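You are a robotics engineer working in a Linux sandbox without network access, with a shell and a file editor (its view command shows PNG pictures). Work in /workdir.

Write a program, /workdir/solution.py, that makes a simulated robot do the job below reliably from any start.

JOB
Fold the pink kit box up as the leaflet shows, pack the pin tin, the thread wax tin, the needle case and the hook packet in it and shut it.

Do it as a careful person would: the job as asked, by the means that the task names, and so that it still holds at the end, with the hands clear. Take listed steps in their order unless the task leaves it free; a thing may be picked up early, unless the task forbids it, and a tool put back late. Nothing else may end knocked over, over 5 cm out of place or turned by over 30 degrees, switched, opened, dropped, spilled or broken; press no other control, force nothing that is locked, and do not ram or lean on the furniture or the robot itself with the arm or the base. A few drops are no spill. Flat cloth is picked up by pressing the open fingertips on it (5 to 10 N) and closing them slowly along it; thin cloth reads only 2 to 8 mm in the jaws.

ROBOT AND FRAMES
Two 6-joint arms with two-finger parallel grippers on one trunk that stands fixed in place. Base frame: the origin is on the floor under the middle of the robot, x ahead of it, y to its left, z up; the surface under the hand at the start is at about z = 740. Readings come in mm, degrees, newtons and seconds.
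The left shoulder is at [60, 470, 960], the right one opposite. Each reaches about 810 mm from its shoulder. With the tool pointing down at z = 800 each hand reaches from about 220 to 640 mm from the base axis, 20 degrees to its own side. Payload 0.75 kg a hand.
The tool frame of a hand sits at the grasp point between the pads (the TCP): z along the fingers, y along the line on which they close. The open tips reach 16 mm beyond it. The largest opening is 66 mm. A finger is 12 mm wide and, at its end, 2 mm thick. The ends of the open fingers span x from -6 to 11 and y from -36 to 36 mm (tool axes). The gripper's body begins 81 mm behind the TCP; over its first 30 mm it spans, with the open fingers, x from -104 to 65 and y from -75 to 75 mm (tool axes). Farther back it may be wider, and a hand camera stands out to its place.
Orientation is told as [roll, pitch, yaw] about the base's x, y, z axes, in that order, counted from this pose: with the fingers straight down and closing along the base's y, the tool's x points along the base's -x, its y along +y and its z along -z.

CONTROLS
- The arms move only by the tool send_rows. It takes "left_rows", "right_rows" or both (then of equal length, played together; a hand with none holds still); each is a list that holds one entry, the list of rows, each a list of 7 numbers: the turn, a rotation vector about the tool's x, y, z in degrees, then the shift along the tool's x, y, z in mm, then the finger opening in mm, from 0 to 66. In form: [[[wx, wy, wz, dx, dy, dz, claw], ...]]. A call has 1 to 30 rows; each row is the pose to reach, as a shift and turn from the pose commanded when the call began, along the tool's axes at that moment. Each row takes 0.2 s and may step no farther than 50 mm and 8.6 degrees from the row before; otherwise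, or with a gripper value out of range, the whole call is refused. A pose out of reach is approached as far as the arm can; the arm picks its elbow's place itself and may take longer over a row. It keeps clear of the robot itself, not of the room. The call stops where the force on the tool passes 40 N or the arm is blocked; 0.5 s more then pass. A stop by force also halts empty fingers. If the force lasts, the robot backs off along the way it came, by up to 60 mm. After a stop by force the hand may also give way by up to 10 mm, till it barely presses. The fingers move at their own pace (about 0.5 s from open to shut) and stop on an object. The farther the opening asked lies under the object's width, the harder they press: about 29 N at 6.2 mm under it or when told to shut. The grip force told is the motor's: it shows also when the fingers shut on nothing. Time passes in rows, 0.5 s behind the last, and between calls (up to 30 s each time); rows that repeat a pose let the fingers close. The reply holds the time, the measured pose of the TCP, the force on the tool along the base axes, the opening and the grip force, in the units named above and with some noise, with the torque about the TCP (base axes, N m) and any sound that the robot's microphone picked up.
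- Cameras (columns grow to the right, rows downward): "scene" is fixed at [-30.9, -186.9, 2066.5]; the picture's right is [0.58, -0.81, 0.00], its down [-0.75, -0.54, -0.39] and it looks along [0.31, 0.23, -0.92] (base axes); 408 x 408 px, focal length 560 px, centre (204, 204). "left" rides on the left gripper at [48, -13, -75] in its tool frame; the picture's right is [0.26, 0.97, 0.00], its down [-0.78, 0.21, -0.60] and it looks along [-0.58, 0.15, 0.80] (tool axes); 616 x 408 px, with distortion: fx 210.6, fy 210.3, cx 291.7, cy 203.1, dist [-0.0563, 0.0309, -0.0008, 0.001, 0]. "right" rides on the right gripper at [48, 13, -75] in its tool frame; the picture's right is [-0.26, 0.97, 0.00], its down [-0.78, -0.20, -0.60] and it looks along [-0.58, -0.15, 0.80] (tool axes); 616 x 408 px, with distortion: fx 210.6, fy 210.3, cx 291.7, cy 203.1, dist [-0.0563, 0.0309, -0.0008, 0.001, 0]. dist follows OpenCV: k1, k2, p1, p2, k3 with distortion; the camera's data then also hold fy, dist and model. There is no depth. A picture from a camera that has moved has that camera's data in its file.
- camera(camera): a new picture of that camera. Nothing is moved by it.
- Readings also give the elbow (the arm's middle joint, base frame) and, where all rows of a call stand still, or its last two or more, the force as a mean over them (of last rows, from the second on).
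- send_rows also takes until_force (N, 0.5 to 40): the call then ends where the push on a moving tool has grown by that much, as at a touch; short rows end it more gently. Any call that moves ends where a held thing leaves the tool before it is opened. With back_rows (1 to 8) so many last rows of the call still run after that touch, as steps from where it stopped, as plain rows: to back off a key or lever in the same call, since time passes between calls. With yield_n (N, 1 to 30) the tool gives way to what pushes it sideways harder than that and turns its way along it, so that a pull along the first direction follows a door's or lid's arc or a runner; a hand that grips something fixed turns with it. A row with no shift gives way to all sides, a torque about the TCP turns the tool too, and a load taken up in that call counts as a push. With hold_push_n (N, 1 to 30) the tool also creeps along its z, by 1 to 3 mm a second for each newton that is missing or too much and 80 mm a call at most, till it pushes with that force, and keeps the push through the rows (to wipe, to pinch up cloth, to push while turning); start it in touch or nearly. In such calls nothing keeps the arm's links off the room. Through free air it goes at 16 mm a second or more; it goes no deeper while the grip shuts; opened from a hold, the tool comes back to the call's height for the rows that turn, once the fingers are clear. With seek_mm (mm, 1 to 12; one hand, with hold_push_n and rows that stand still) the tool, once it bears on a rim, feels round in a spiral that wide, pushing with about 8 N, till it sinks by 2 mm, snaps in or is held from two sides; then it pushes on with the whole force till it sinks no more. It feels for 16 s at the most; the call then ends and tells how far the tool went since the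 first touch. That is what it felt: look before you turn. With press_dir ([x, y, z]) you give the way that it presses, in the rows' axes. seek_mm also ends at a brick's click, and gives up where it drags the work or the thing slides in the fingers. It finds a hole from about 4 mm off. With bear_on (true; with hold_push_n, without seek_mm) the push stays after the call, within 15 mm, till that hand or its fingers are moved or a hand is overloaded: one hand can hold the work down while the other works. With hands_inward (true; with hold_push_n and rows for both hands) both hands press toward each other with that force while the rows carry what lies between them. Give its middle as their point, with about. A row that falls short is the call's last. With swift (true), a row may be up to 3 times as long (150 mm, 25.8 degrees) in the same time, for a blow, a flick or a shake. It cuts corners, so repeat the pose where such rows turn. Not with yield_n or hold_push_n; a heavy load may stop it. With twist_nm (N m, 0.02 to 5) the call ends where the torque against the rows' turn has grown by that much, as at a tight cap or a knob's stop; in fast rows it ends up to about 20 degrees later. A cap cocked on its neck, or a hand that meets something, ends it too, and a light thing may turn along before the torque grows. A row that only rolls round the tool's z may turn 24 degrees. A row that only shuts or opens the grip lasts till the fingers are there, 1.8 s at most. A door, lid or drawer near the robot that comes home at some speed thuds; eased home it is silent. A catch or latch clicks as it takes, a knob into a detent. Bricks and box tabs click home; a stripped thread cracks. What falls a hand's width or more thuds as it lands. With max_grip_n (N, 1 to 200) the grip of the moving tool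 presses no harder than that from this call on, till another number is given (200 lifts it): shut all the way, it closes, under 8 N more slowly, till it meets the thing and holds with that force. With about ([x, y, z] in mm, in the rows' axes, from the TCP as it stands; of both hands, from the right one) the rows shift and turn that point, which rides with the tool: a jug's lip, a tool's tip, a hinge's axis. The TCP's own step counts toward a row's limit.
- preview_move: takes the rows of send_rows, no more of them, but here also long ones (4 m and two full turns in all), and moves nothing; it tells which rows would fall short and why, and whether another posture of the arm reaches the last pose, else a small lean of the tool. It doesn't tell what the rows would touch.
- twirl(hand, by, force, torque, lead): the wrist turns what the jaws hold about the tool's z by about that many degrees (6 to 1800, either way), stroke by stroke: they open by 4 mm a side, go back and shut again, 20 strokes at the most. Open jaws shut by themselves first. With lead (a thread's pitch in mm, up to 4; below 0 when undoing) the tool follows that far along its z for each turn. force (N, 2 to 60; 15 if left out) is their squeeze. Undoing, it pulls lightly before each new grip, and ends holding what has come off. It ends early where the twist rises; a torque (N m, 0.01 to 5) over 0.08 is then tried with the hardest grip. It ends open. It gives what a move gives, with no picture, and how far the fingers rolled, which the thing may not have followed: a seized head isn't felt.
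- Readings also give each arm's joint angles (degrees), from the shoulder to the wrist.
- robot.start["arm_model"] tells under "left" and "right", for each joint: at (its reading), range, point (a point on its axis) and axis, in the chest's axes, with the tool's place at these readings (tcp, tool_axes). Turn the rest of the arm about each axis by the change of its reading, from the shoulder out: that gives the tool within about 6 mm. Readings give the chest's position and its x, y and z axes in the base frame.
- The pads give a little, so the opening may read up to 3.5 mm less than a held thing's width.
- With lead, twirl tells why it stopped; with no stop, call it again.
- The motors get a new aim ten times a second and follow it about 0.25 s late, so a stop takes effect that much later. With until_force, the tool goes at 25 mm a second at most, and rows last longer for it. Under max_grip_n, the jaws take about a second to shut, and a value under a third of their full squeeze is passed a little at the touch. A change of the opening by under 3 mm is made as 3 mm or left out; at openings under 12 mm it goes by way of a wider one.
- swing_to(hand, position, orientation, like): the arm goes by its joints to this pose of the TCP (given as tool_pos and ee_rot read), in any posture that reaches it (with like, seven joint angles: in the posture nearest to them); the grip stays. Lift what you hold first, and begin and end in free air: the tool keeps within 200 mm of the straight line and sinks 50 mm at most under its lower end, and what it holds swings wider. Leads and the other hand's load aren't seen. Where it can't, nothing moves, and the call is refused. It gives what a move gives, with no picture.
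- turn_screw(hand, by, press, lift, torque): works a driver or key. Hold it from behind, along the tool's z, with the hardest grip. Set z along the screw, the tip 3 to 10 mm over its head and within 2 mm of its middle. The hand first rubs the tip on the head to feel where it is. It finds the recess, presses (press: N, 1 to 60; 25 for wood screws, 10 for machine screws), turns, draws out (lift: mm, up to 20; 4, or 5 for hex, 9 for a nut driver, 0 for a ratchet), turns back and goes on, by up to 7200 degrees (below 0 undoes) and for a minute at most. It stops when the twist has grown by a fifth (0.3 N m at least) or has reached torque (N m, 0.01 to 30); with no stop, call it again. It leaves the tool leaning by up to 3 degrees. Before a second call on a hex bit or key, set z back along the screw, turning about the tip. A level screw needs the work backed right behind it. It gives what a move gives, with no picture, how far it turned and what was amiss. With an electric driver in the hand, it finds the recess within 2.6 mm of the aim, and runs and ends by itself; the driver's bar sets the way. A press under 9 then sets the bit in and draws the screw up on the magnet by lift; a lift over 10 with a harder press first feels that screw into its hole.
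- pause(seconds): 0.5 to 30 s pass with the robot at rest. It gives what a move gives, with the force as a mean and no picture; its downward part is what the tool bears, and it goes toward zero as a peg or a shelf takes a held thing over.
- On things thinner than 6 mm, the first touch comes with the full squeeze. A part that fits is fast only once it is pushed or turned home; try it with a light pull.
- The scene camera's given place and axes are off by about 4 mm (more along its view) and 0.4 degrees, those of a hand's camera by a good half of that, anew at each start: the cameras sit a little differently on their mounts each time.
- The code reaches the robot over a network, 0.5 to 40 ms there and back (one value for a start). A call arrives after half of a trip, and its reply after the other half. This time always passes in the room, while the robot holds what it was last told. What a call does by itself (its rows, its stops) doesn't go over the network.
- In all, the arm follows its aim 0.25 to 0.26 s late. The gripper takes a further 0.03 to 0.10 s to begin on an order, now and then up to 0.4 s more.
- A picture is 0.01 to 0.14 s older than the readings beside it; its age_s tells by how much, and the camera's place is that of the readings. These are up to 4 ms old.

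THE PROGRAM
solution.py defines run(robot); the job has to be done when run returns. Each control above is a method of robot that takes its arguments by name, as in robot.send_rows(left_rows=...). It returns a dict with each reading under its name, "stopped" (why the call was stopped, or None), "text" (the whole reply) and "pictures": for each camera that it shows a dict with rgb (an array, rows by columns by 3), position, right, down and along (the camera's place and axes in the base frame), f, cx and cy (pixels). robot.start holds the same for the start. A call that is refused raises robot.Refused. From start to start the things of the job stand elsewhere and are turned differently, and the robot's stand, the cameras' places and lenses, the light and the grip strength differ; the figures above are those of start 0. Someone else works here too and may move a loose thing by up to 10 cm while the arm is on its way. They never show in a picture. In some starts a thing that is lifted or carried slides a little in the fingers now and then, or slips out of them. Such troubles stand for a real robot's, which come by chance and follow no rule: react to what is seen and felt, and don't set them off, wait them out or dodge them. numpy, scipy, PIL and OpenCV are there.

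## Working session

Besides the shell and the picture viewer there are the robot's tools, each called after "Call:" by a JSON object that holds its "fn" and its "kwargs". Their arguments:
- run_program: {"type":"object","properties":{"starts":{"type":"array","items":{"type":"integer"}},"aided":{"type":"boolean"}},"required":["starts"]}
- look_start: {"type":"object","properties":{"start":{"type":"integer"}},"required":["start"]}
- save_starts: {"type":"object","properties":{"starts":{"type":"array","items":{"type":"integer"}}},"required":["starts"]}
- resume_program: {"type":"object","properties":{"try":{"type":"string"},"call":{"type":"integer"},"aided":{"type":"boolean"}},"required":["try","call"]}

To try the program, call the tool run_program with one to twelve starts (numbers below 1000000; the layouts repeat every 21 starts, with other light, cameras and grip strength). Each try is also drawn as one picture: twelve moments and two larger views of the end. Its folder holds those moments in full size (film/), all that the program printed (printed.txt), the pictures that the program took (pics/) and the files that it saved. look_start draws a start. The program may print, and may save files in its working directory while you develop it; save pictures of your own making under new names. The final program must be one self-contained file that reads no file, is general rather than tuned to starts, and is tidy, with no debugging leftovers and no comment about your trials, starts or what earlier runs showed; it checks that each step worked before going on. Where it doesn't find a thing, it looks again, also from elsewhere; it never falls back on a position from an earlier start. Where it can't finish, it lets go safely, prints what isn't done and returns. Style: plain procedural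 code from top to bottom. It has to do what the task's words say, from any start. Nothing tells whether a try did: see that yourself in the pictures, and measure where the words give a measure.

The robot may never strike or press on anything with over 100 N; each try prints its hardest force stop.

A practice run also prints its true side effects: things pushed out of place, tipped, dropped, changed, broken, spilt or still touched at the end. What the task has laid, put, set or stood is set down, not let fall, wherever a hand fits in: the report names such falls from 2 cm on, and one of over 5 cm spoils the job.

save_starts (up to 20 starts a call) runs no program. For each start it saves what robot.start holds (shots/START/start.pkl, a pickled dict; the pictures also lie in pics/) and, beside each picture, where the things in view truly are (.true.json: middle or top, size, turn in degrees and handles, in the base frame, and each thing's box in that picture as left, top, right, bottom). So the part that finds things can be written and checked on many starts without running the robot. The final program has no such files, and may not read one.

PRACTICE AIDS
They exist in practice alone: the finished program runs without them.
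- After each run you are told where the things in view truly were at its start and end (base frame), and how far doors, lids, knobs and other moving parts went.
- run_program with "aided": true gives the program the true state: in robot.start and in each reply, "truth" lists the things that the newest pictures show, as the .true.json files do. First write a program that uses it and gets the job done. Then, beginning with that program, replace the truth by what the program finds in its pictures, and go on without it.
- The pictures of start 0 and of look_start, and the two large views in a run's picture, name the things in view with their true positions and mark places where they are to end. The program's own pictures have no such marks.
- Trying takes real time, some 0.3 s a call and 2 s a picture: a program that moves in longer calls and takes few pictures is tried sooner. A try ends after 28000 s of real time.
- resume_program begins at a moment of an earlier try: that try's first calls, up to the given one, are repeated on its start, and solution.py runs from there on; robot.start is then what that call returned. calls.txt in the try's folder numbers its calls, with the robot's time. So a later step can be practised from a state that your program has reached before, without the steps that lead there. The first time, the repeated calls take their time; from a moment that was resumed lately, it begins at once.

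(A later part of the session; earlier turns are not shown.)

Call:
{"fn": "resume_program", "kwargs": {"try": "110_start2131", "call": 522}}

```text
start 2131: the program ran to its end; ended at 944 s after 0 calls; force stops 0; side effects: kitbox pins is still touched; picture: runs/113_start2131/film.png
truly, at the start (base frame, mm): pink kit box middle [377.0, -125.0, 741.0], turned -6.0 degrees; pin tin middle [533.0, 330.0, 757.0], turned -84.0 degrees; pink kit box inside top [377.0, -123.0, 743.0], turned -6.0 degrees; thread wax tin middle [542.0, 251.0, 757.0], turned -84.0 degrees; needle case middle [463.0, 282.0, 757.0], turned -80.0 degrees; hook packet middle [391.0, 274.0, 757.0], turned -89.0 degrees; pink kit box back wall middle [386.0, -29.0, 741.0], turned to -0.0 degrees (shut 90.0, open 0.0); pink kit box left back ear middle [266.0, -18.0, 741.0], turned to 0.0 degrees (shut 90.0, open 0.0); pink kit box lid middle [395.0, 61.0, 741.0], turned to 0.0 degrees (shut 90.0, open 0.0); pink kit box left lid wing middle [286.0, 75.0, 741.0], turned to 0.0 degrees (shut 90.0, open 0.0); pink kit box left side middle [257.0, -113.0, 741.0], turned to 0.0 degrees (shut 90.0, open 0.0); pink kit box right back ear middle [506.0, -42.0, 741.0], turned to 0.0 degrees (shut 90.0, open 0.0); pink kit box right lid wing middle [505.0, 53.0, 741.0], turned to 0.0 degrees (shut 90.0, open 0.0); pink kit box lid flap middle [404.0, 146.0, 741.0], turned to 0.0 degrees (shut 90.0, open 0.0); pink kit box right side middle [497.0, -136.0, 741.0], turned to 0.0 degrees (shut 90.0, open 0.0); pink kit box front wall middle [367.0, -220.0, 741.0], turned to -0.0 degrees (shut 90.0, open 0.0)
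truly, at the end (base frame, mm): pink kit box middle [365.0, 31.0, 741.0], turned -121.0 degrees; pin tin middle [497.0, 326.0, 757.0], turned -76.0 degrees; pink kit box inside top [366.0, 31.0, 743.0], turned -121.0 degrees; thread wax tin middle [542.0, 251.0, 757.0], turned -84.0 degrees; needle case middle [463.0, 282.0, 757.0], turned -80.0 degrees; hook packet middle [391.0, 274.0, 757.0], turned -89.0 degrees; notions board middle [468.0, 283.0, 744.0], turned -84.0 degrees; pink kit box left side middle [414.0, 114.0, 766.0], turned to 91.3 degrees (shut 90.0, open 0.0); pink kit box left front ear middle [340.0, 124.0, 765.0], turned to 89.6 degrees (shut 90.0, open 0.0); pink kit box left back ear middle [460.0, 55.0, 765.0], turned to 87.6 degrees (shut 90.0, open 0.0); pink kit box left lid wing middle [541.0, 32.0, 830.0], turned to 95.3 degrees (shut 90.0, open 0.0); pink kit box inner wall middle [309.0, 65.0, 766.0], turned to 92.0 degrees (shut 90.0, open 0.0); pink kit box front wall middle [303.0, 68.0, 766.0], turned to 89.4 degrees (shut 90.0, open 0.0); pink kit box wall top middle [306.0, 66.0, 790.0], turned to 87.1 degrees (shut 90.0, open 0.0); pink kit box back wall middle [442.0, -15.0, 757.0], turned to 39.7 degrees (shut 90.0, open 0.0); pink kit box right lid wing middle [448.0, -124.0, 830.0], turned to 93.4 degrees (shut 90.0, open 0.0)
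truly, parts that move: pink kit box back wall turns from 90 (shut) to 0 (open) degrees: -0 at the start, -0.7 to 90.6 on the way, 39.7 at the end; pink kit box left back ear turns from 90 (shut) to 0 (open) degrees: 0 at the start, -10 to 149.2 on the way, 87.6 at the end; pink kit box lid turns from 90 (shut) to 0 (open) degrees: 0 at the start, -0.4 to 0.9 on the way, -0 at the end; pink kit box left lid wing turns from 90 (shut) to 0 (open) degrees: 0 at the start, 0 to 163.4 on the way, 95.3 at the end; pink kit box left side turns from 90 (shut) to 0 (open) degrees: 0 at the start, 0 to 139.3 on the way, 91.3 at the end; pink kit box right back ear turns from 90 (shut) to 0 (open) degrees: 0 at the start, -7.2 to 143.3 on the way, 85.4 at the end; pink kit box right lid wing turns from 90 (shut) to 0 (open) degrees: 0 at the start, 0 to 160.1 on the way, 93.4 at the end; pink kit box lid flap turns from 90 (shut) to 0 (open) degrees: 0 at the start, 0 to 123 on the way, 70.7 at the end
stopped: None
time_s: 944.0
left_tool_pos: [533.3, 331.2, 766.7]
left_ee_rot: [0.2, 0.1, -4.3]
left_contact_force: [-4.0, 1.7, 2.4]
left_mean force: [-2.77, 0.62, 3.68]
left_moment: [0.03, -0.1, 0.05]
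left_gripper_width: 0.0
left_grip_force: 20.3
left_joint angles: [16.4, 43.0, 0.0, 82.0, -0.2, 55.1, 12.2]
left_elbow: [298.2, 400.0, 1139.1]
right_tool_pos: [261.9, -379.3, 1014.3]
right_ee_rot: [-1.6, -0.4, -5.3]
right_contact_force: [2.4, 2.2, -0.5]
right_mean force: [1.9, 1.16, -0.42]
right_moment: [0.01, 0.0, -0.03]
right_gripper_width: 66.0
right_grip_force: 0.0
right_joint angles: [25.6, -25.2, 0.0, 123.4, -1.6, 82.3, 31.1]
right_elbow: [-7.1, -502.0, 1257.0]
left joints allow a turn about the tool's z of: [180.0, -160.0]
chest position: [0.0, 0.1, 960.0]
chest axes: [[1.0, 0.0, 0.0], [0.0, 1.0, 0.0], [0.0, 0.0, 1.0]]
```

Call:
{"fn": "resume_program", "kwargs": {"try": "110_start2133", "call": 546}}

```text
start 2133: the program ran to its end; ended at 986 s after 0 calls; force stops 0; side effects: kitbox pins is still touched; picture: runs/114_start2133/film.png
truly, at the start (base frame, mm): pink kit box middle [364.0, -96.0, 741.0], turned 25.0 degrees; pin tin middle [531.0, 312.0, 757.0], turned -103.0 degrees; pink kit box inside top [363.0, -95.0, 743.0], turned 25.0 degrees; thread wax tin middle [514.0, 234.0, 757.0], turned -103.0 degrees; needle case middle [449.0, 289.0, 757.0], turned -99.0 degrees; hook packet middle [378.0, 305.0, 757.0], turned -108.0 degrees; pink kit box back wall middle [323.0, -9.0, 741.0], turned to -0.0 degrees (shut 90.0, open 0.0); pink kit box right back ear middle [433.0, 41.0, 741.0], turned to 0.0 degrees (shut 90.0, open 0.0); pink kit box lid middle [285.0, 73.0, 741.0], turned to -0.0 degrees (shut 90.0, open 0.0); pink kit box right side middle [473.0, -45.0, 741.0], turned to 0.0 degrees (shut 90.0, open 0.0); pink kit box left back ear middle [214.0, -61.0, 741.0], turned to 0.0 degrees (shut 90.0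, open 0.0); pink kit box left side middle [255.0, -147.0, 741.0], turned to 0.0 degrees (shut 90.0, open 0.0); pink kit box right lid wing middle [384.0, 122.0, 741.0], turned to 0.0 degrees (shut 90.0, open 0.0); pink kit box front wall middle [404.0, -183.0, 741.0], turned to -0.0 degrees (shut 90.0, open 0.0); pink kit box left lid wing middle [184.0, 29.0, 741.0], turned to 0.0 degrees (shut 90.0, open 0.0); pink kit box wall top middle [416.0, -208.0, 741.0], turned to -0.0 degrees (shut 90.0, open 0.0)
truly, at the end (base frame, mm): pink kit box middle [365.0, 33.0, 741.0], turned -120.0 degrees; pin tin middle [495.0, 314.0, 757.0], turned -102.0 degrees; pink kit box inside top [366.0, 32.0, 743.0], turned -120.0 degrees; thread wax tin middle [514.0, 234.0, 757.0], turned -103.0 degrees; needle case middle [449.0, 289.0, 757.0], turned -99.0 degrees; hook packet middle [378.0, 305.0, 757.0], turned -108.0 degrees; notions board middle [454.0, 288.0, 744.0], turned -103.0 degrees; pink kit box left side middle [413.0, 116.0, 766.0], turned to 91.3 degrees (shut 90.0, open 0.0); pink kit box left back ear middle [459.0, 58.0, 765.0], turned to 87.6 degrees (shut 90.0, open 0.0); pink kit box left front ear middle [339.0, 125.0, 765.0], turned to 89.6 degrees (shut 90.0, open 0.0); pink kit box left lid wing middle [541.0, 34.0, 830.0], turned to 97.5 degrees (shut 90.0, open 0.0); pink kit box inner wall middle [309.0, 66.0, 766.0], turned to 90.7 degrees (shut 90.0, open 0.0); pink kit box front wall middle [302.0, 69.0, 766.0], turned to 89.4 degrees (shut 90.0, open 0.0); pink kit box wall top middle [305.0, 67.0, 790.0], turned to 88.5 degrees (shut 90.0, open 0.0); pink kit box back wall middle [443.0, -12.0, 757.0], turned to 39.2 degrees (shut 90.0, open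 0.0); pink kit box lid middle [503.0, -48.0, 814.0], turned to -0.3 degrees (shut 90.0, open 0.0)
truly, parts that move: pink kit box back wall turns from 90 (shut) to 0 (open) degrees: -0 at the start, -0.7 to 90.6 on the way, 39.2 at the end; pink kit box right back ear turns from 90 (shut) to 0 (open) degrees: 0 at the start, -4.3 to 143.8 on the way, 86.1 at the end; pink kit box lid turns from 90 (shut) to 0 (open) degrees: -0 at the start, -0.3 to 0.6 on the way, -0.3 at the end; pink kit box right side turns from 90 (shut) to 0 (open) degrees: 0 at the start, 0 to 136.6 on the way, 90.1 at the end; pink kit box left back ear turns from 90 (shut) to 0 (open) degrees: 0 at the start, -8.2 to 148 on the way, 87.6 at the end; pink kit box left side turns from 90 (shut) to 0 (open) degrees: 0 at the start, 0 to 138.5 on the way, 91.3 at the end; pink kit box right lid wing turns from 90 (shut) to 0 (open) degrees: 0 at the start, 0 to 164.2 on the way, 95.8 at the end; pink kit box front wall turns from 90 (shut) to 0 (open) degrees: -0 at the start, -0.1 to 90.7 on the way, 89.4 at the end
stopped: None
time_s: 985.7
left_tool_pos: [532.2, 313.8, 766.7]
left_ee_rot: [1.7, 0.3, -1.2]
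left_contact_force: [-1.0, 0.8, 2.8]
left_mean force: [0.38, 0.1, 3.05]
left_moment: [-0.05, 0.09, 0.04]
left_gripper_width: 0.0
left_grip_force: 17.5
left_joint angles: [18.9, 44.1, 0.0, 79.8, -1.8, 56.9, 18.7]
left_elbow: [297.8, 387.8, 1134.2]
right_tool_pos: [266.6, -384.0, 1013.5]
right_ee_rot: [-4.6, -1.3, 0.3]
right_contact_force: [2.1, 1.0, 0.0]
right_mean force: [2.23, 1.24, -0.48]
right_moment: [0.0, -0.01, -0.06]
right_gripper_width: 65.7
right_grip_force: 0.1
right_joint angles: [26.8, -24.5, 0.0, 123.1, -4.8, 82.3, 27.2]
right_elbow: [-3.0, -502.0, 1257.8]
left joints allow a turn about the tool's z of: [190.0, -150.0]
chest position: [0.3, -0.1, 959.9]
chest axes: [[1.0, 0.0, 0.0], [0.0, 1.0, 0.0], [0.0, 0.0, 1.0]]
```

Call:
{"fn": "resume_program", "kwargs": {"try": "110_start2141", "call": 472}}

```text
start 2141: the program ran to its end; ended at 882 s after 0 calls; force stops 0; side effects: kitbox pins is still touched; picture: runs/115_start2141/film.png
truly, at the start (base frame, mm): pink kit box middle [435.0, -79.0, 741.0], turned 0.0 degrees; pin tin middle [537.0, 334.0, 757.0], turned -98.0 degrees; pink kit box inside top [435.0, -78.0, 743.0], turned 0.0 degrees; thread wax tin middle [525.0, 254.0, 757.0], turned -98.0 degrees; needle case middle [457.0, 305.0, 757.0], turned -94.0 degrees; hook packet middle [384.0, 315.0, 757.0], turned -103.0 degrees; pink kit box left side middle [315.0, -79.0, 741.0], turned to 0.0 degrees (shut 90.0, open 0.0); pink kit box left back ear middle [315.0, 16.0, 741.0], turned to 0.0 degrees (shut 90.0, open 0.0); pink kit box back wall middle [435.0, 16.0, 741.0], turned to -0.0 degrees (shut 90.0, open 0.0); pink kit box left lid wing middle [326.0, 110.0, 741.0], turned to 0.0 degrees (shut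 90.0, open 0.0); pink kit box left front ear middle [315.0, -177.0, 741.0], turned to -0.0 degrees (shut 90.0, open 0.0); pink kit box lid middle [436.0, 107.0, 741.0], turned to 0.0 degrees (shut 90.0, open 0.0); pink kit box front wall middle [435.0, -175.0, 741.0], turned to -0.0 degrees (shut 90.0, open 0.0); pink kit box wall top middle [435.0, -203.0, 741.0], turned to -0.0 degrees (shut 90.0, open 0.0); notions board middle [462.0, 304.0, 744.0], turned -98.0 degrees; pink kit box right side middle [556.0, -80.0, 741.0], turned to 0.0 degrees (shut 90.0, open 0.0)
truly, at the end (base frame, mm): pink kit box middle [373.0, 38.0, 741.0], turned -120.0 degrees; pin tin middle [500.0, 335.0, 757.0], turned -103.0 degrees; pink kit box inside top [375.0, 37.0, 743.0], turned -120.0 degrees; thread wax tin middle [525.0, 254.0, 757.0], turned -98.0 degrees; needle case middle [457.0, 305.0, 757.0], turned -94.0 degrees; hook packet middle [384.0, 315.0, 757.0], turned -103.0 degrees; notions board middle [462.0, 304.0, 744.0], turned -98.0 degrees; pink kit box left side middle [421.0, 121.0, 766.0], turned to 91.6 degrees (shut 90.0, open 0.0); pink kit box left back ear middle [468.0, 63.0, 765.0], turned to 87.9 degrees (shut 90.0, open 0.0); pink kit box left lid wing middle [548.0, 41.0, 831.0], turned to 95.4 degrees (shut 90.0, open 0.0); pink kit box inner wall middle [317.0, 70.0, 766.0], turned to 91.3 degrees (shut 90.0, open 0.0); pink kit box front wall middle [311.0, 74.0, 766.0], turned to 89.4 degrees (shut 90.0, open 0.0); pink kit box wall top middle [314.0, 72.0, 790.0], turned to 87.8 degrees (shut 90.0, open 0.0); pink kit box back wall middle [451.0, -7.0, 757.0], turned to 40.2 degrees (shut 90.0, open 0.0); pink kit box right lid wing middle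 [458.0, -116.0, 831.0], turned to 93.7 degrees (shut 90.0, open 0.0); pink kit box lid middle [511.0, -42.0, 815.0], turned to -0.2 degrees (shut 90.0, open 0.0)
truly, parts that move: pink kit box left side turns from 90 (shut) to 0 (open) degrees: 0 at the start, 0 to 141.9 on the way, 91.6 at the end; pink kit box left back ear turns from 90 (shut) to 0 (open) degrees: 0 at the start, -15.7 to 146.3 on the way, 87.9 at the end; pink kit box back wall turns from 90 (shut) to 0 (open) degrees: -0 at the start, -2.4 to 90.7 on the way, 40.2 at the end; pink kit box left lid wing turns from 90 (shut) to 0 (open) degrees: 0 at the start, 0 to 163.5 on the way, 95.4 at the end; pink kit box left front ear turns from 90 (shut) to 0 (open) degrees: -0 at the start, -15.8 to 142.1 on the way, 89.6 at the end; pink kit box lid turns from 90 (shut) to 0 (open) degrees: 0 at the start, -0.2 to 3.9 on the way, -0.2 at the end; pink kit box front wall turns from 90 (shut) to 0 (open) degrees: -0 at the start, -0 to 90.7 on the way, 89.4 at the end; pink kit box wall top turns from 90 (shut) to 0 (open) degrees: -0 at the start, -0.7 to 89 on the way, 87.8 at the end
stopped: None
time_s: 882.3
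left_tool_pos: [535.9, 331.8, 765.7]
left_ee_rot: [-0.3, -1.2, 0.3]
left_contact_force: [1.0, -0.4, 2.7]
left_mean force: [-2.02, 0.16, 2.87]
left_moment: [0.11, 0.26, 0.0]
left_gripper_width: 0.0
left_grip_force: 4.7
left_joint angles: [16.2, 42.8, 0.0, 82.8, -0.1, 53.2, 16.5]
left_elbow: [297.9, 401.0, 1140.0]
right_tool_pos: [273.1, -366.9, 1015.9]
right_ee_rot: [2.1, -2.9, -2.9]
right_contact_force: [3.0, 1.3, 0.1]
right_mean force: [1.98, 1.17, -0.44]
right_moment: [0.02, -0.04, -0.04]
right_gripper_width: 65.9
right_grip_force: 0.0
right_joint angles: [25.4, -24.9, 0.0, 123.0, 0.5, 78.5, 28.1]
right_elbow: [-5.0, -500.9, 1257.0]
left joints allow a turn about the tool's z of: [190.0, -160.0]
chest position: [0.3, 0.1, 960.1]
chest axes: [[1.0, 0.0, 0.0], [0.0, 1.0, 0.0], [0.0, 0.0, 1.0]]
```

```bash
cd /workdir && cp bak/final_109.py solution.py && cmp solution.py runs/110_start2133/solution.py && echo restored
```

```text
restored
```

```bash
cd /workdir && cmp solution.py bak/final_109.py && echo restored && diff -rq src bak/src_109; ls dev bak | head -120; cat src/dbg.py
```

```text
restored
bak:
final_076.py
final_087.py
final_093.py
final_098.py
final_104.py
final_109.py
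src_058
src_064
src_068
src_076
src_078
src_087
src_093
src_098
src_104
src_109

dev:
base0.py
boards.pkl
cal0.py
cal1.py
common.py
e.py
e_closing_053.py
ed.py
final.py
front.sh
kin.py
lib.py
load.py
lock.sh
mis.sh
mk.py
mock.py
old_close.py
plan1.py
prise.sh
rect.py
search.py
seg.sh
servo.py
shape.py
sheet.py
show.py
steps.sh
stiff.py
v0.py
views.py
x_front.py
x_prise.py
x_probe.py
x_reseat.py
x_slip.py
x_tip.py
x_top.py
x_trace.py

import pickle, time, copy, warnings
warnings.simplefilter("ignore")
np.set_printoptions(precision=1, suppress=True, linewidth=200)
OUT = open("dbg.txt", "w")
def say(*a): print(" ".join(" ".join(map(str, a)).split()).replace("[ ", "[").replace(" ]", "]"), file=OUT, flush=True)
CALLS = [0]
TRACE = []; SEEN = {}; WATCH = []
TRUTH = {}
QUIET = []
TN = {"floor": "", "front": " front wall", "rim": " wall top", "inner": " inner wall", "back": " back wall", "lid": " lid", "flap": " lid flap"}
for s_, n_ in ((-1, " left"), (1, " right")):
    TN.update({("side", s_): n_ + " side", ("front ear", s_): n_ + " front ear", ("back ear", s_): n_ + " back ear", ("wing", s_): n_ + " lid wing"})
def short(n): return n if isinstance(n, str) else n[0][0] + n[0].split()[-1][0:2] + "-+"[n[1] > 0]
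class Spy:
    def __init__(s, r): s.r = r; s.start = r.start; s.Refused = r.Refused; s.note(r.start)
    def note(s, r):
        if r.get("truth"):
            TRUTH.clear(); TRUTH.update({t["name"]: t for t in r["truth"]})
    def __getattr__(s, n):
        def f(**k):
            CALLS[0] += 1
            r = getattr(s.r, n)(**k); s.note(r)
            extra = [l for l in r["text"].split("\n") if not l.startswith(("time_s", "left_", "right_", "chest", "left joints", "right joints", "taken", "stops so far"))]
            for t in r.get("truth") or []:
                if "now" in t:
                    old = SEEN.get(t["name"], t["now"]); SEEN[t["name"]] = t["now"]
                    if abs(t["now"] - old) > 6 and any("pink kit box" + TN[q] == t["name"] for q in WATCH): say(f"KNOCK [{CALLS[0]}] {t['name'][13:]} {old} -> {t['now']}")
            if CALLS[0] in TRACE: state["reply"] = r; [tell(h, "trace " + n) for h in HANDS[:1]]
            if extra: say("  [%d]" % CALLS[0], " | ".join(extra))
            return r
        return f
def truth_line():
    b = TRUTH.get("pink kit box")
    return (f"({b['centre'][0]:.0f},{b['centre'][1]:.0f},{b['centre'][2]-740:.0f},{b['yaw']:.0f}" + (f",t{b['tilt']}) " if b['tilt'] else ") ") if b else "") + " ".join(f"{short(n)}={TRUTH['pink kit box' + TN[n]]['now']:.0f}" for n in NAMES[1:] if n not in QUIET and "pink kit box" + TN[n] in TRUTH and abs(TRUTH['pink kit box' + TN[n]]['now']) > .5)
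def est_line():
    return f"{state['mean'][SLOT['box']][[0,1,5]]} " + " ".join(f"{short(n)}={angle(n):.0f}" for n in NAMES[1:] if n not in QUIET and abs(angle(n)) > .5)
def tip_now(h, finger):
    p, R, w, _ = hand_pose(h); b, B = box_pose()
    return np.r_[((p + R @ fingertip(finger, w) - b) @ B)[:2], (finger_edges(finger, w) @ R[2]).min() + p[2] - 740]
def tell(hand, tag="", finger=0):
    p, R = hand_pose(hand)[:2]; b, B = box_pose(); r = state["reply"]
    say(f"[{CALLS[0]}] {tag} {hand[0]} tip{tip_now(hand, finger)} err{(p-aimed_pose(hand)[0])@B} F{np.linalg.norm(r[hand+'_contact_force']):.0f} w{r[hand+'_gripper_width']} g{r[hand+'_grip_force']} {truth_line()}")
def cheat():
    state["mean"][SLOT["creases"][1:]] = [TRUTH["pink kit box" + TN[n]]["now"] if "pink kit box" + TN[n] in TRUTH else angle(n) for n in NAMES[1:]]
def plan_line(p):
    np.set_printoptions(precision=1, suppress=True, linewidth=200, legacy="1.25")
    h='' if p.hold is None else ' hold '+str(p.hold) if not isinstance(p.hold, Pose) else ' hold %s l%.0f'%((p.hold.p+p.hold.R@TIP)[:2].round().astype(int),np.degrees(np.arccos(-p.hold.R[2,2])))
    c = p.choice
    if isinstance(c, Pose): c = '%s l%.0f'%((c.p+c.R@TIP)[:2].round().astype(int),np.degrees(np.arccos(-c.R[2,2])))
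    elif isinstance(c[0], Edge): c = (c[0].spot, *c[1:])
    return 'PLAN %.0f/%.0f %s %s%s'%(p.worth,p.room,p.hand[0],c,h)
def project(view, X):
    o, C = camera_pose(view); Y = (np.atleast_2d(X) - o) @ C
    uv = cv2.projectPoints(Y, np.zeros(3), np.zeros(3), *lens(view["picture"]))[0].reshape(-1, 2)
    uv[(Y[:, 2] < 5) | (abs(Y[:, :2] / Y[:, 2:]).max(1) > 2.2)] = -99
    return uv
def overlay(view, name):
    im = view["picture"]["rgb"][..., ::-1].copy(); b, B = box_pose(); o, C = camera_in_box(view, state["mean"])
    pts = np.vstack([model_edges(panel_frames(state["mean"][SLOT["creases"]]), o, C, view["picture"]["f"], c)[1][::1 + c] for c in (0, 1)])
    if len(pts):
        for u, v in project(view, pts @ B.T + b):
            if 0 <= u < im.shape[1] - 1 and 0 <= v < im.shape[0] - 1: im[int(round(v)), int(round(u))] = (0, 255, 255)
    cv2.putText(im, name, (4, 14), 0, .5, (255, 255, 0))
    cv2.imwrite(f"o_{CALLS[0]:03d}_{view['camera']}.png", im)
def peek(camera, tag=""):
    pic = state["robot"].camera(camera=camera)["pictures"][camera]
    im = pic["rgb"][..., ::-1].copy(); cv2.putText(im, f"{CALLS[0]} {tag}", (4, 14), 0, .5, (255, 255, 0))
    cv2.imwrite(f"o_{CALLS[0]:03d}_{camera}.png", im)
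_look = look
LASTVIEW = [None]
_take_view = take_view
def take_view(camera): LASTVIEW[0] = _take_view(camera); return LASTVIEW[0]
CHEAT = [False]
def look(camera, *a, **k):
    pre = {k: copy.deepcopy(state[k]) for k in ("mean", "cov", "base", "things", ("mount", "left"), ("mount", "right"))}
    try: v = _look(camera, *a, **k)
    except Mishap: overlay(LASTVIEW[0], "LOST"); raise
    finally:
        w = LASTVIEW[0]; pic = dict(w["picture"]); pic["rgb"] = cv2.imencode(".png", pic["rgb"])[1]
        pickle.dump((pre, camera, pic, w["read"], dict(TRUTH), STEP[0]), open(f"v_{CALLS[0]:03d}.pkl", "wb"))
    overlay(v, str(CALLS[0]))
    say(f"[{CALLS[0]}] look {camera} {v['fit'].share:.2f}/{len(v['edges'][0])} EST {est_line()}  TRUE {truth_line()}")
    if CHEAT[0]: cheat()
    return v
STEP = [0]
def checkpoint(name, attempt=0):
    tag = f"{STEP[0]:02d}" + (f"_{attempt}" if attempt else "") + "x" * (DEPTH[0] > 1) if " " in name else name
    pickle.dump(({k: tuple(v) if isinstance(v, Pose) else v for k, v in state.items() if k != "robot"}, CALLS[0]), open(f"cp_{tag}.pkl", "wb")); say(f"CP {tag} call {CALLS[0]} t={state['reply']['time_s']:.0f}")
def restore(robot, blob):
    import base64, zlib
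    st, CALLS[0] = pickle.loads(zlib.decompress(base64.b64decode(blob))); state.clear(); state["base"] = "floor"; state["things"] = {}; state["clicks"] = 2; state.update({"failed": [], "chosen": None, "pressed": set(), "packed": set(), "fallen": set(), "inset": 0, ("strained", "left"): True, ("strained", "right"): True}); state.update(st); state["robot"] = Spy(robot)
    for h in HANDS: state["hold", h] = Pose(*state["hold", h]) if state.get(("hold", h)) else None
_carry_out = carry_out
def carry_out(step):
    QUIET[:] = [n for n in NAMES if n not in step.worked and not (step.worked and PANELS[step.worked[0]][0] == n)] if "inner" not in step.worked else [n for n in NAMES if n[0] in ("back ear", "wing") or n in ("flap",)]
    if "home" in step.what: QUIET[:] = [n for n in NAMES if n not in ("rim", "inner", "front")]
    if "click" in step.what: QUIET[:] = [n for n in NAMES if n[0] == "wing" or n in ("flap",)]
    if "shut" in step.what: QUIET[:] = [n for n in NAMES if n[0] in ("front ear",)]
    DEPTH[0] += 1
    WATCH[:] = [n for n in NAMES[1:] if n not in step.worked and not (n[0] == "side" and "ear" in step.what) and not (n[0] in ("side", "front ear") and "click" in step.what) and not (n[0] == "wing" and "shut" in step.what) and not (n == "rim" and "home" in step.what) and not (n == "inner" and "home" in step.what)]
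    try: _carry_out(step)
    finally: DEPTH[0] -= 1
    if DEPTH[0]: return
    QUIET[:] = []; say("DONE", step.what, "EST", est_line(), "TRUE", truth_line()); STEP[0] += 1
    if STEP[0] == LAST[0]: checkpoint("next step"); raise Trouble("dev stop")
LAST = [99]; DEPTH = [0]
_run = run
def run(robot):
    if BLOB is None: return _run(Spy(robot))
    restore(robot, BLOB); STEP[0] = FIRST
    try:
        if "right" not in state: state["right"] = False
        if RECOVER: recover(job_steps(state["right"])[FIRST].worked)
        for step in job_steps(state["right"])[FIRST:]: carry_out(step)
    except (Trouble, Mishap) as e: say("STOP", e); print("STOP", e)
    free_hands(); peek("scene")
_job_steps = job_steps
def job_steps(right): state["right"] = right; return _job_steps(right)
```

```bash
cd /workdir && cat src/a_head.py
```

```text
"""Fold the pink kit box, pack the four notions in it and shut it."""
import re
from collections import namedtuple
from contextlib import suppress
from itertools import product

import cv2
import numpy as np
from scipy.ndimage import map_coordinates
from scipy.spatial import cKDTree
from scipy.spatial.distance import cdist
from scipy.spatial.transform import Rotation

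TABLE = 740.0
HANDS = ("left", "right")
UP = np.array([0.0, 0.0, 1.0])
PLATFORM_EDGE, PLATFORM_TOP = 183.0, 835.0
LEAFLET_FOOT, LEAFLET_FACE, LEAFLET_HALF = np.array([615.0, 0.0, TABLE]), np.array([-0.84, 0.0, 0.545]), 240.0
state = {}


class Trouble(Exception):
    """A step did not work and cannot be mended."""


class Mishap(Exception):
    """A stroke went wrong and may be tried again."""


# ---------------------------------------------------------------- geometry

def vec(*parts):
    return np.array(parts, float)


def unit(v):
    return np.asarray(v, float) / np.linalg.norm(v)


def turn(rotvec):
    """Rotation matrix of a rotation vector in degrees."""
    return cv2.Rodrigues(np.radians(np.asarray(rotvec, float)))[0]


def rotvec(R):
    return Rotation.from_matrix(R).as_rotvec(degrees=True)


def rot_y(deg):
    c, s = np.cos(np.radians(deg)), np.sin(np.radians(deg))
    return np.array([[c, 0, s], [0, 1, 0], [-s, 0, c]])


def rot_z(deg):
    c, s = np.cos(np.radians(deg)), np.sin(np.radians(deg))
    return np.array([[c, -s, 0], [s, c, 0], [0, 0, 1]])


def wrap(deg):
    return (deg + 180) % 360 - 180


def tool_axes(along, closing):
    """Tool axes with the fingers along one direction, closing as near as may be along another."""
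    z = unit(along)
    y = unit(closing - z * (z @ closing))
    return np.stack([np.cross(y, z), y, z], 1)


# ---------------------------------------------------------------- the arms

SIDE = {"left": 1, "right": -1}
UPPER_ARM, ELBOW_OFFSET, FOREARM, WRIST = 300.0, 59.55, 300.0, 199.7
EASY_REACH = 580.0


def shoulder(hand):
    return vec(60, 470 * SIDE[hand], 960)


def forward(hand, q):
    """Pose of the TCP at the six joint angles q."""
    s = -SIDE[hand]
    upper = rot_z(s * q[0]) @ rot_y(q[1])
    fore = upper @ rot_y(q[2])
    R = fore @ rot_z(s * q[3]) @ rot_y(q[4]) @ rot_z(s * q[5])
    return shoulder(hand) + upper @ vec(ELBOW_OFFSET, 0, UPPER_ARM) + FOREARM * fore[:, 2] + WRIST * R[:, 2], R


def inverse(hand, p, R):
    """Joint angles for a pose of the TCP; beyond reach, those of the stretched arm."""
    s = -SIDE[hand]
    w = p - WRIST * R[:, 2] - shoulder(hand)
    upper, offset = np.hypot(UPPER_ARM, ELBOW_OFFSET), np.arctan2(ELBOW_OFFSET, UPPER_ARM)
    bend = np.arccos(np.clip((w @ w - upper ** 2 - FOREARM ** 2) / (2 * upper * FOREARM), -1, 1))
    lift = np.arctan2(np.hypot(w[0], w[1]), w[2]) - np.arctan2(FOREARM * np.sin(bend), upper + FOREARM * np.cos(bend))
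    waist, lift, elbow = np.degrees([np.arctan2(w[1], w[0]), lift - offset, bend + offset])
    M = (rot_z(waist) @ rot_y(lift + elbow)).T @ R
    roll, pitch, spin = np.degrees([np.arctan2(M[1, 2], M[0, 2]), np.arccos(np.clip(M[2, 2], -1, 1)),
                                    np.arctan2(M[2, 1], -M[2, 0])])
    return vec(s * waist, lift, elbow, s * roll, pitch, s * spin)


def joint_margin(hand, p, R):
    """Degrees by which a pose stays inside the joint ranges and away from the arm's singular postures."""
    q = inverse(hand, p, R)
    return min(68 - q[1], (q[2] - 42) / 2, 170 - q[2], 170 - abs(q[3]), q[4] - 10, 124 - q[4], 172 - abs(q[5]))


# ---------------------------------------------------------------- the hands

TIP = vec(2.8, 0, 16)


def fingertip(finger, claw):
    """Middle of a fingertip's inner edge in the tool frame; finger is +1 or -1, or 0 for the point between them."""
    return TIP + vec(0, finger * claw / 2, 0)


def finger_edges(finger, claw):
    """Points along the four long edges of a finger, or of both."""
    tip = np.array([(-2, 0, 16), (7.5, 0, 16), (-2, 2.3, 16), (7.5, 2.3, 16)])
    root = np.array([(-23, 3, -44), (27, 3, -44), (-20, 27, -44), (22, 27, -44)])
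    points = (tip + (root - tip) * np.linspace(0, 1, 61)[:, None, None]).reshape(-1, 3) + vec(0, claw / 2, 0)
    return np.vstack([points * [1, s, 1] for s in ([finger] if finger else [-1, 1])])


FINGER_BALLS = np.array([(2.8, 1.5, 12, 5), (2.8, 4, 0, 9), (8, 8, -15, 11), (-4, 8, -15, 11), (14, 14, -38, 16),
                         (-12, 14, -38, 16), (8, 15, -60, 18), (-8, 15, -60, 18)])
BODY_BALLS = np.array([(x, y, -82, 20) for x in (-10, 10) for y in (-62, -35, 0, 35, 62)] + [
    (-12, 0, -113, 33), (-55, 0, -120, 16), (-80, 0, -115, 30), (-100, 0, -112, 31), (50, 13, -79, 18),
    (50, -13, -79, 18), (0, 0, -150, 38), (0, 0, -195, 40)])
FINGERS = 2 * len(FINGER_BALLS)


def hand_balls(hand, p, R, claw):
    """Centres and radii of balls that cover the fingers (they come first), the gripper and the forearm."""
    finger = FINGER_BALLS + [0, claw / 2, 0, 0]
    balls = np.vstack([finger, finger * [1, -1, 1, 1], BODY_BALLS])
    q = inverse(hand, p, R)
    forearm = rot_z(-SIDE[hand] * q[0]) @ rot_y(q[1] + q[2])[:, 2]
    return (np.vstack([balls[:, :3] @ R.T + p, p - WRIST * R[:, 2] - np.outer([50, 100, 150, 200], forearm)]),
            np.r_[balls[:, 3], 32, 32, 35, 35])


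def gap_between(a, b):
    return (cdist(a[0], b[0]) - a[1][:, None] - b[1]).min()


# ---------------------------------------------------------------- the blank

CARD = 2.8


def both_halves(half):
    return half + [(-x, y) for x, y in half[::-1]]


def blank_panels():
    """Each panel's parent, a point of its crease, its direction from the crease and its outline, lying flat.

    The box frame has its origin under the middle of the floor and its y toward the lid."""
    panels = {
        "floor": (None, None, None, both_halves([(96.4, -71.6), (96.4, 71.6)])),
        "front": ("floor", (0, -71.6), (0, -1), both_halves([(96.4, -119.7), (96.4, -71.6)])),
        "rim": ("front", (0, -119.7), (0, -1), both_halves([(94.2, -126.4), (94.6, -119.7)])),
        "inner": ("rim", (0, -126.4), (0, -1), both_halves(
            [(36, -170.9), (37.7, -173.7), (69.8, -173.7), (71.5, -170.9), (91.4, -170.9), (94.2, -126.4)])),
        "back": ("floor", (0, 71.6), (0, 1), both_halves([(96.4, 71.6), (96.4, 119.7)])),
        "lid": ("back", (0, 119.7), (0, 1), both_halves([(92, 119.7), (92, 252.7)])),
        "flap": ("lid", (0, 252.7), (0, 1), both_halves([(87.8, 252.7), (76.3, 292.2)]))}
    pairs = {
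        "side": ("floor", (96.4, 0), (1, 0), [(96.4, -68.3), (144.4, -68.3), (144.4, 68.3), (96.4, 68.3)]),
        "front ear": ("side", (0, -68.3), (0, -1),
                      [(99.7, -126.6), (133, -126.6), (142.9, -106.7), (142.9, -68.3), (99.7, -68.3)]),
        "back ear": ("side", (0, 68.3), (0, 1),
                     [(99.7, 68.3), (142.9, 68.3), (142.9, 103.3), (133, 122.6), (99.7, 122.6)]),
        "wing": ("lid", (92, 0), (1, 0),
                 [(92, 124.3), (102, 127.5), (109.5, 132.7), (116, 140), (132.2, 171), (132.2, 229.6), (92, 245.8)])}
    for s in (-1, 1):
        for name, (parent, crease, way, outline) in pairs.items():
            panels[name, s] = ((parent, s) if parent in pairs else parent, (s * crease[0], crease[1]),
                               (s * way[0], way[1]), [(s * x, y) for x, y in outline][::s])
    return panels


PANELS = blank_panels()
NAMES = list(PANELS)
INDEX = {name: i for i, name in enumerate(NAMES)}


def blank_samples():
    """A map of the flat blank (half millimetres), and points with tangents along every outline and slot."""
    layout = np.full((1000, 640), -1, np.int16)
    slots = [[(s * x, y) for x, y in [(35.2, -67), (35.2, -62.8), (71.5, -62.8), (71.5, -67)]][::s] for s in (-1, 1)]
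    rows = []
    for i, outline in [(i, PANELS[name][3]) for i, name in enumerate(NAMES)] + [(-1, slot) for slot in slots]:
        outline = np.array(outline, float)
        cv2.fillPoly(layout, [np.round((outline + [160, 190]) * 32).astype(np.int32)], i, shift=4)
        for a, b in zip(outline, np.roll(outline, -1, 0)):
            n = max(1, int(np.linalg.norm(b - a) / 2))
            rows += [(max(i, 0), *(a + (b - a) * (k + 0.5) / n), 0, *unit(b - a), 0) for k in range(n)]
    rows = np.array(rows)
    return layout, rows[:, 0].astype(int), rows[:, 1:4], rows[:, 4:7]


def carried_by(name):
    return [] if name == "floor" else [name] + carried_by(PANELS[name][0])


LAYOUT, EDGE_PANEL, EDGE_POINT, EDGE_TANGENT = blank_samples()
MOVED_BY = np.array([[crease in carried_by(name) for crease in NAMES] for name in NAMES], int)


def panel_frames(angles):
    """For each panel the turn and shift that take it from the flat blank to its place in the box frame.

    The panel that lies on the mat, the base, keeps its place."""
    R, t = np.zeros((len(NAMES), 3, 3)), np.zeros((len(NAMES), 3))
    R[0], t[0] = np.eye(3), UP * CARD / 2
    for i in range(1, len(NAMES)):
        parent, crease, way, _ = PANELS[NAMES[i]]
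        j, fold, c = INDEX[parent], turn(vec(way[1], -way[0], 0) * angles[i]), vec(*crease, 0)
        R[i], t[i] = R[j] @ fold, t[j] + R[j] @ (c - fold @ c)
    base = INDEX[state["base"]]
    return R[base].T @ R, (t - t[base]) @ R[base] + t[0]


def panel_at(x, y):
    """Number of the panel at points of the flat blank, or -1."""
    return LAYOUT[np.clip((y + 190) * 2 + 0.5, 0, 999).astype(int), np.clip((x + 160) * 2 + 0.5, 0, 639).astype(int)]


CUT_EDGE = panel_at(*(EDGE_POINT + 1.5 * np.cross(EDGE_TANGENT, UP))[:, :2].T) < 0


def cast(frames, origin, rays):
    """How far along each ray it first meets the card (inf where it does not)."""
    depth = np.full(len(rays), np.inf)
    for i, (R, t) in enumerate(zip(*frames)):
        o, d = (origin - t) @ R, rays @ R
        for face in (-CARD / 2, CARD / 2):
            k = (face - o[2]) / np.where(abs(d[:, 2]) < 1e-9, 1e-9, d[:, 2])
            hit = (panel_at(o[0] + k * d[:, 0], o[1] + k * d[:, 1]) == i) & (k > 0)
            depth = np.where(hit, np.minimum(depth, k), depth)
    return depth


def card_cloud(angles, without=()):
    """Points that cover the card, but for some panels, in the box frame."""
    x, y = (grid.ravel() for grid in np.meshgrid(np.arange(-144, 145, 6.0), np.arange(-170, 292, 6.0)))
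    panel = np.r_[panel_at(x, y), EDGE_PANEL[::2]]
    keep = ~np.isin(panel, [-1] + [INDEX[name] for name in without])
    R, t = panel_frames(angles)
    return np.einsum("nij,nj->ni", R[panel[keep]], np.vstack([np.c_[x, y, 0 * x], EDGE_POINT[::2]])[keep]) + t[panel[keep]]


def panel_point(angles, name, spot):
    """Where a spot of the flat blank lies in the box frame, and the axes of its panel."""
    R, t = (part[INDEX[name]] for part in panel_frames(angles))
    return R @ vec(*spot, 0) + t, R
```

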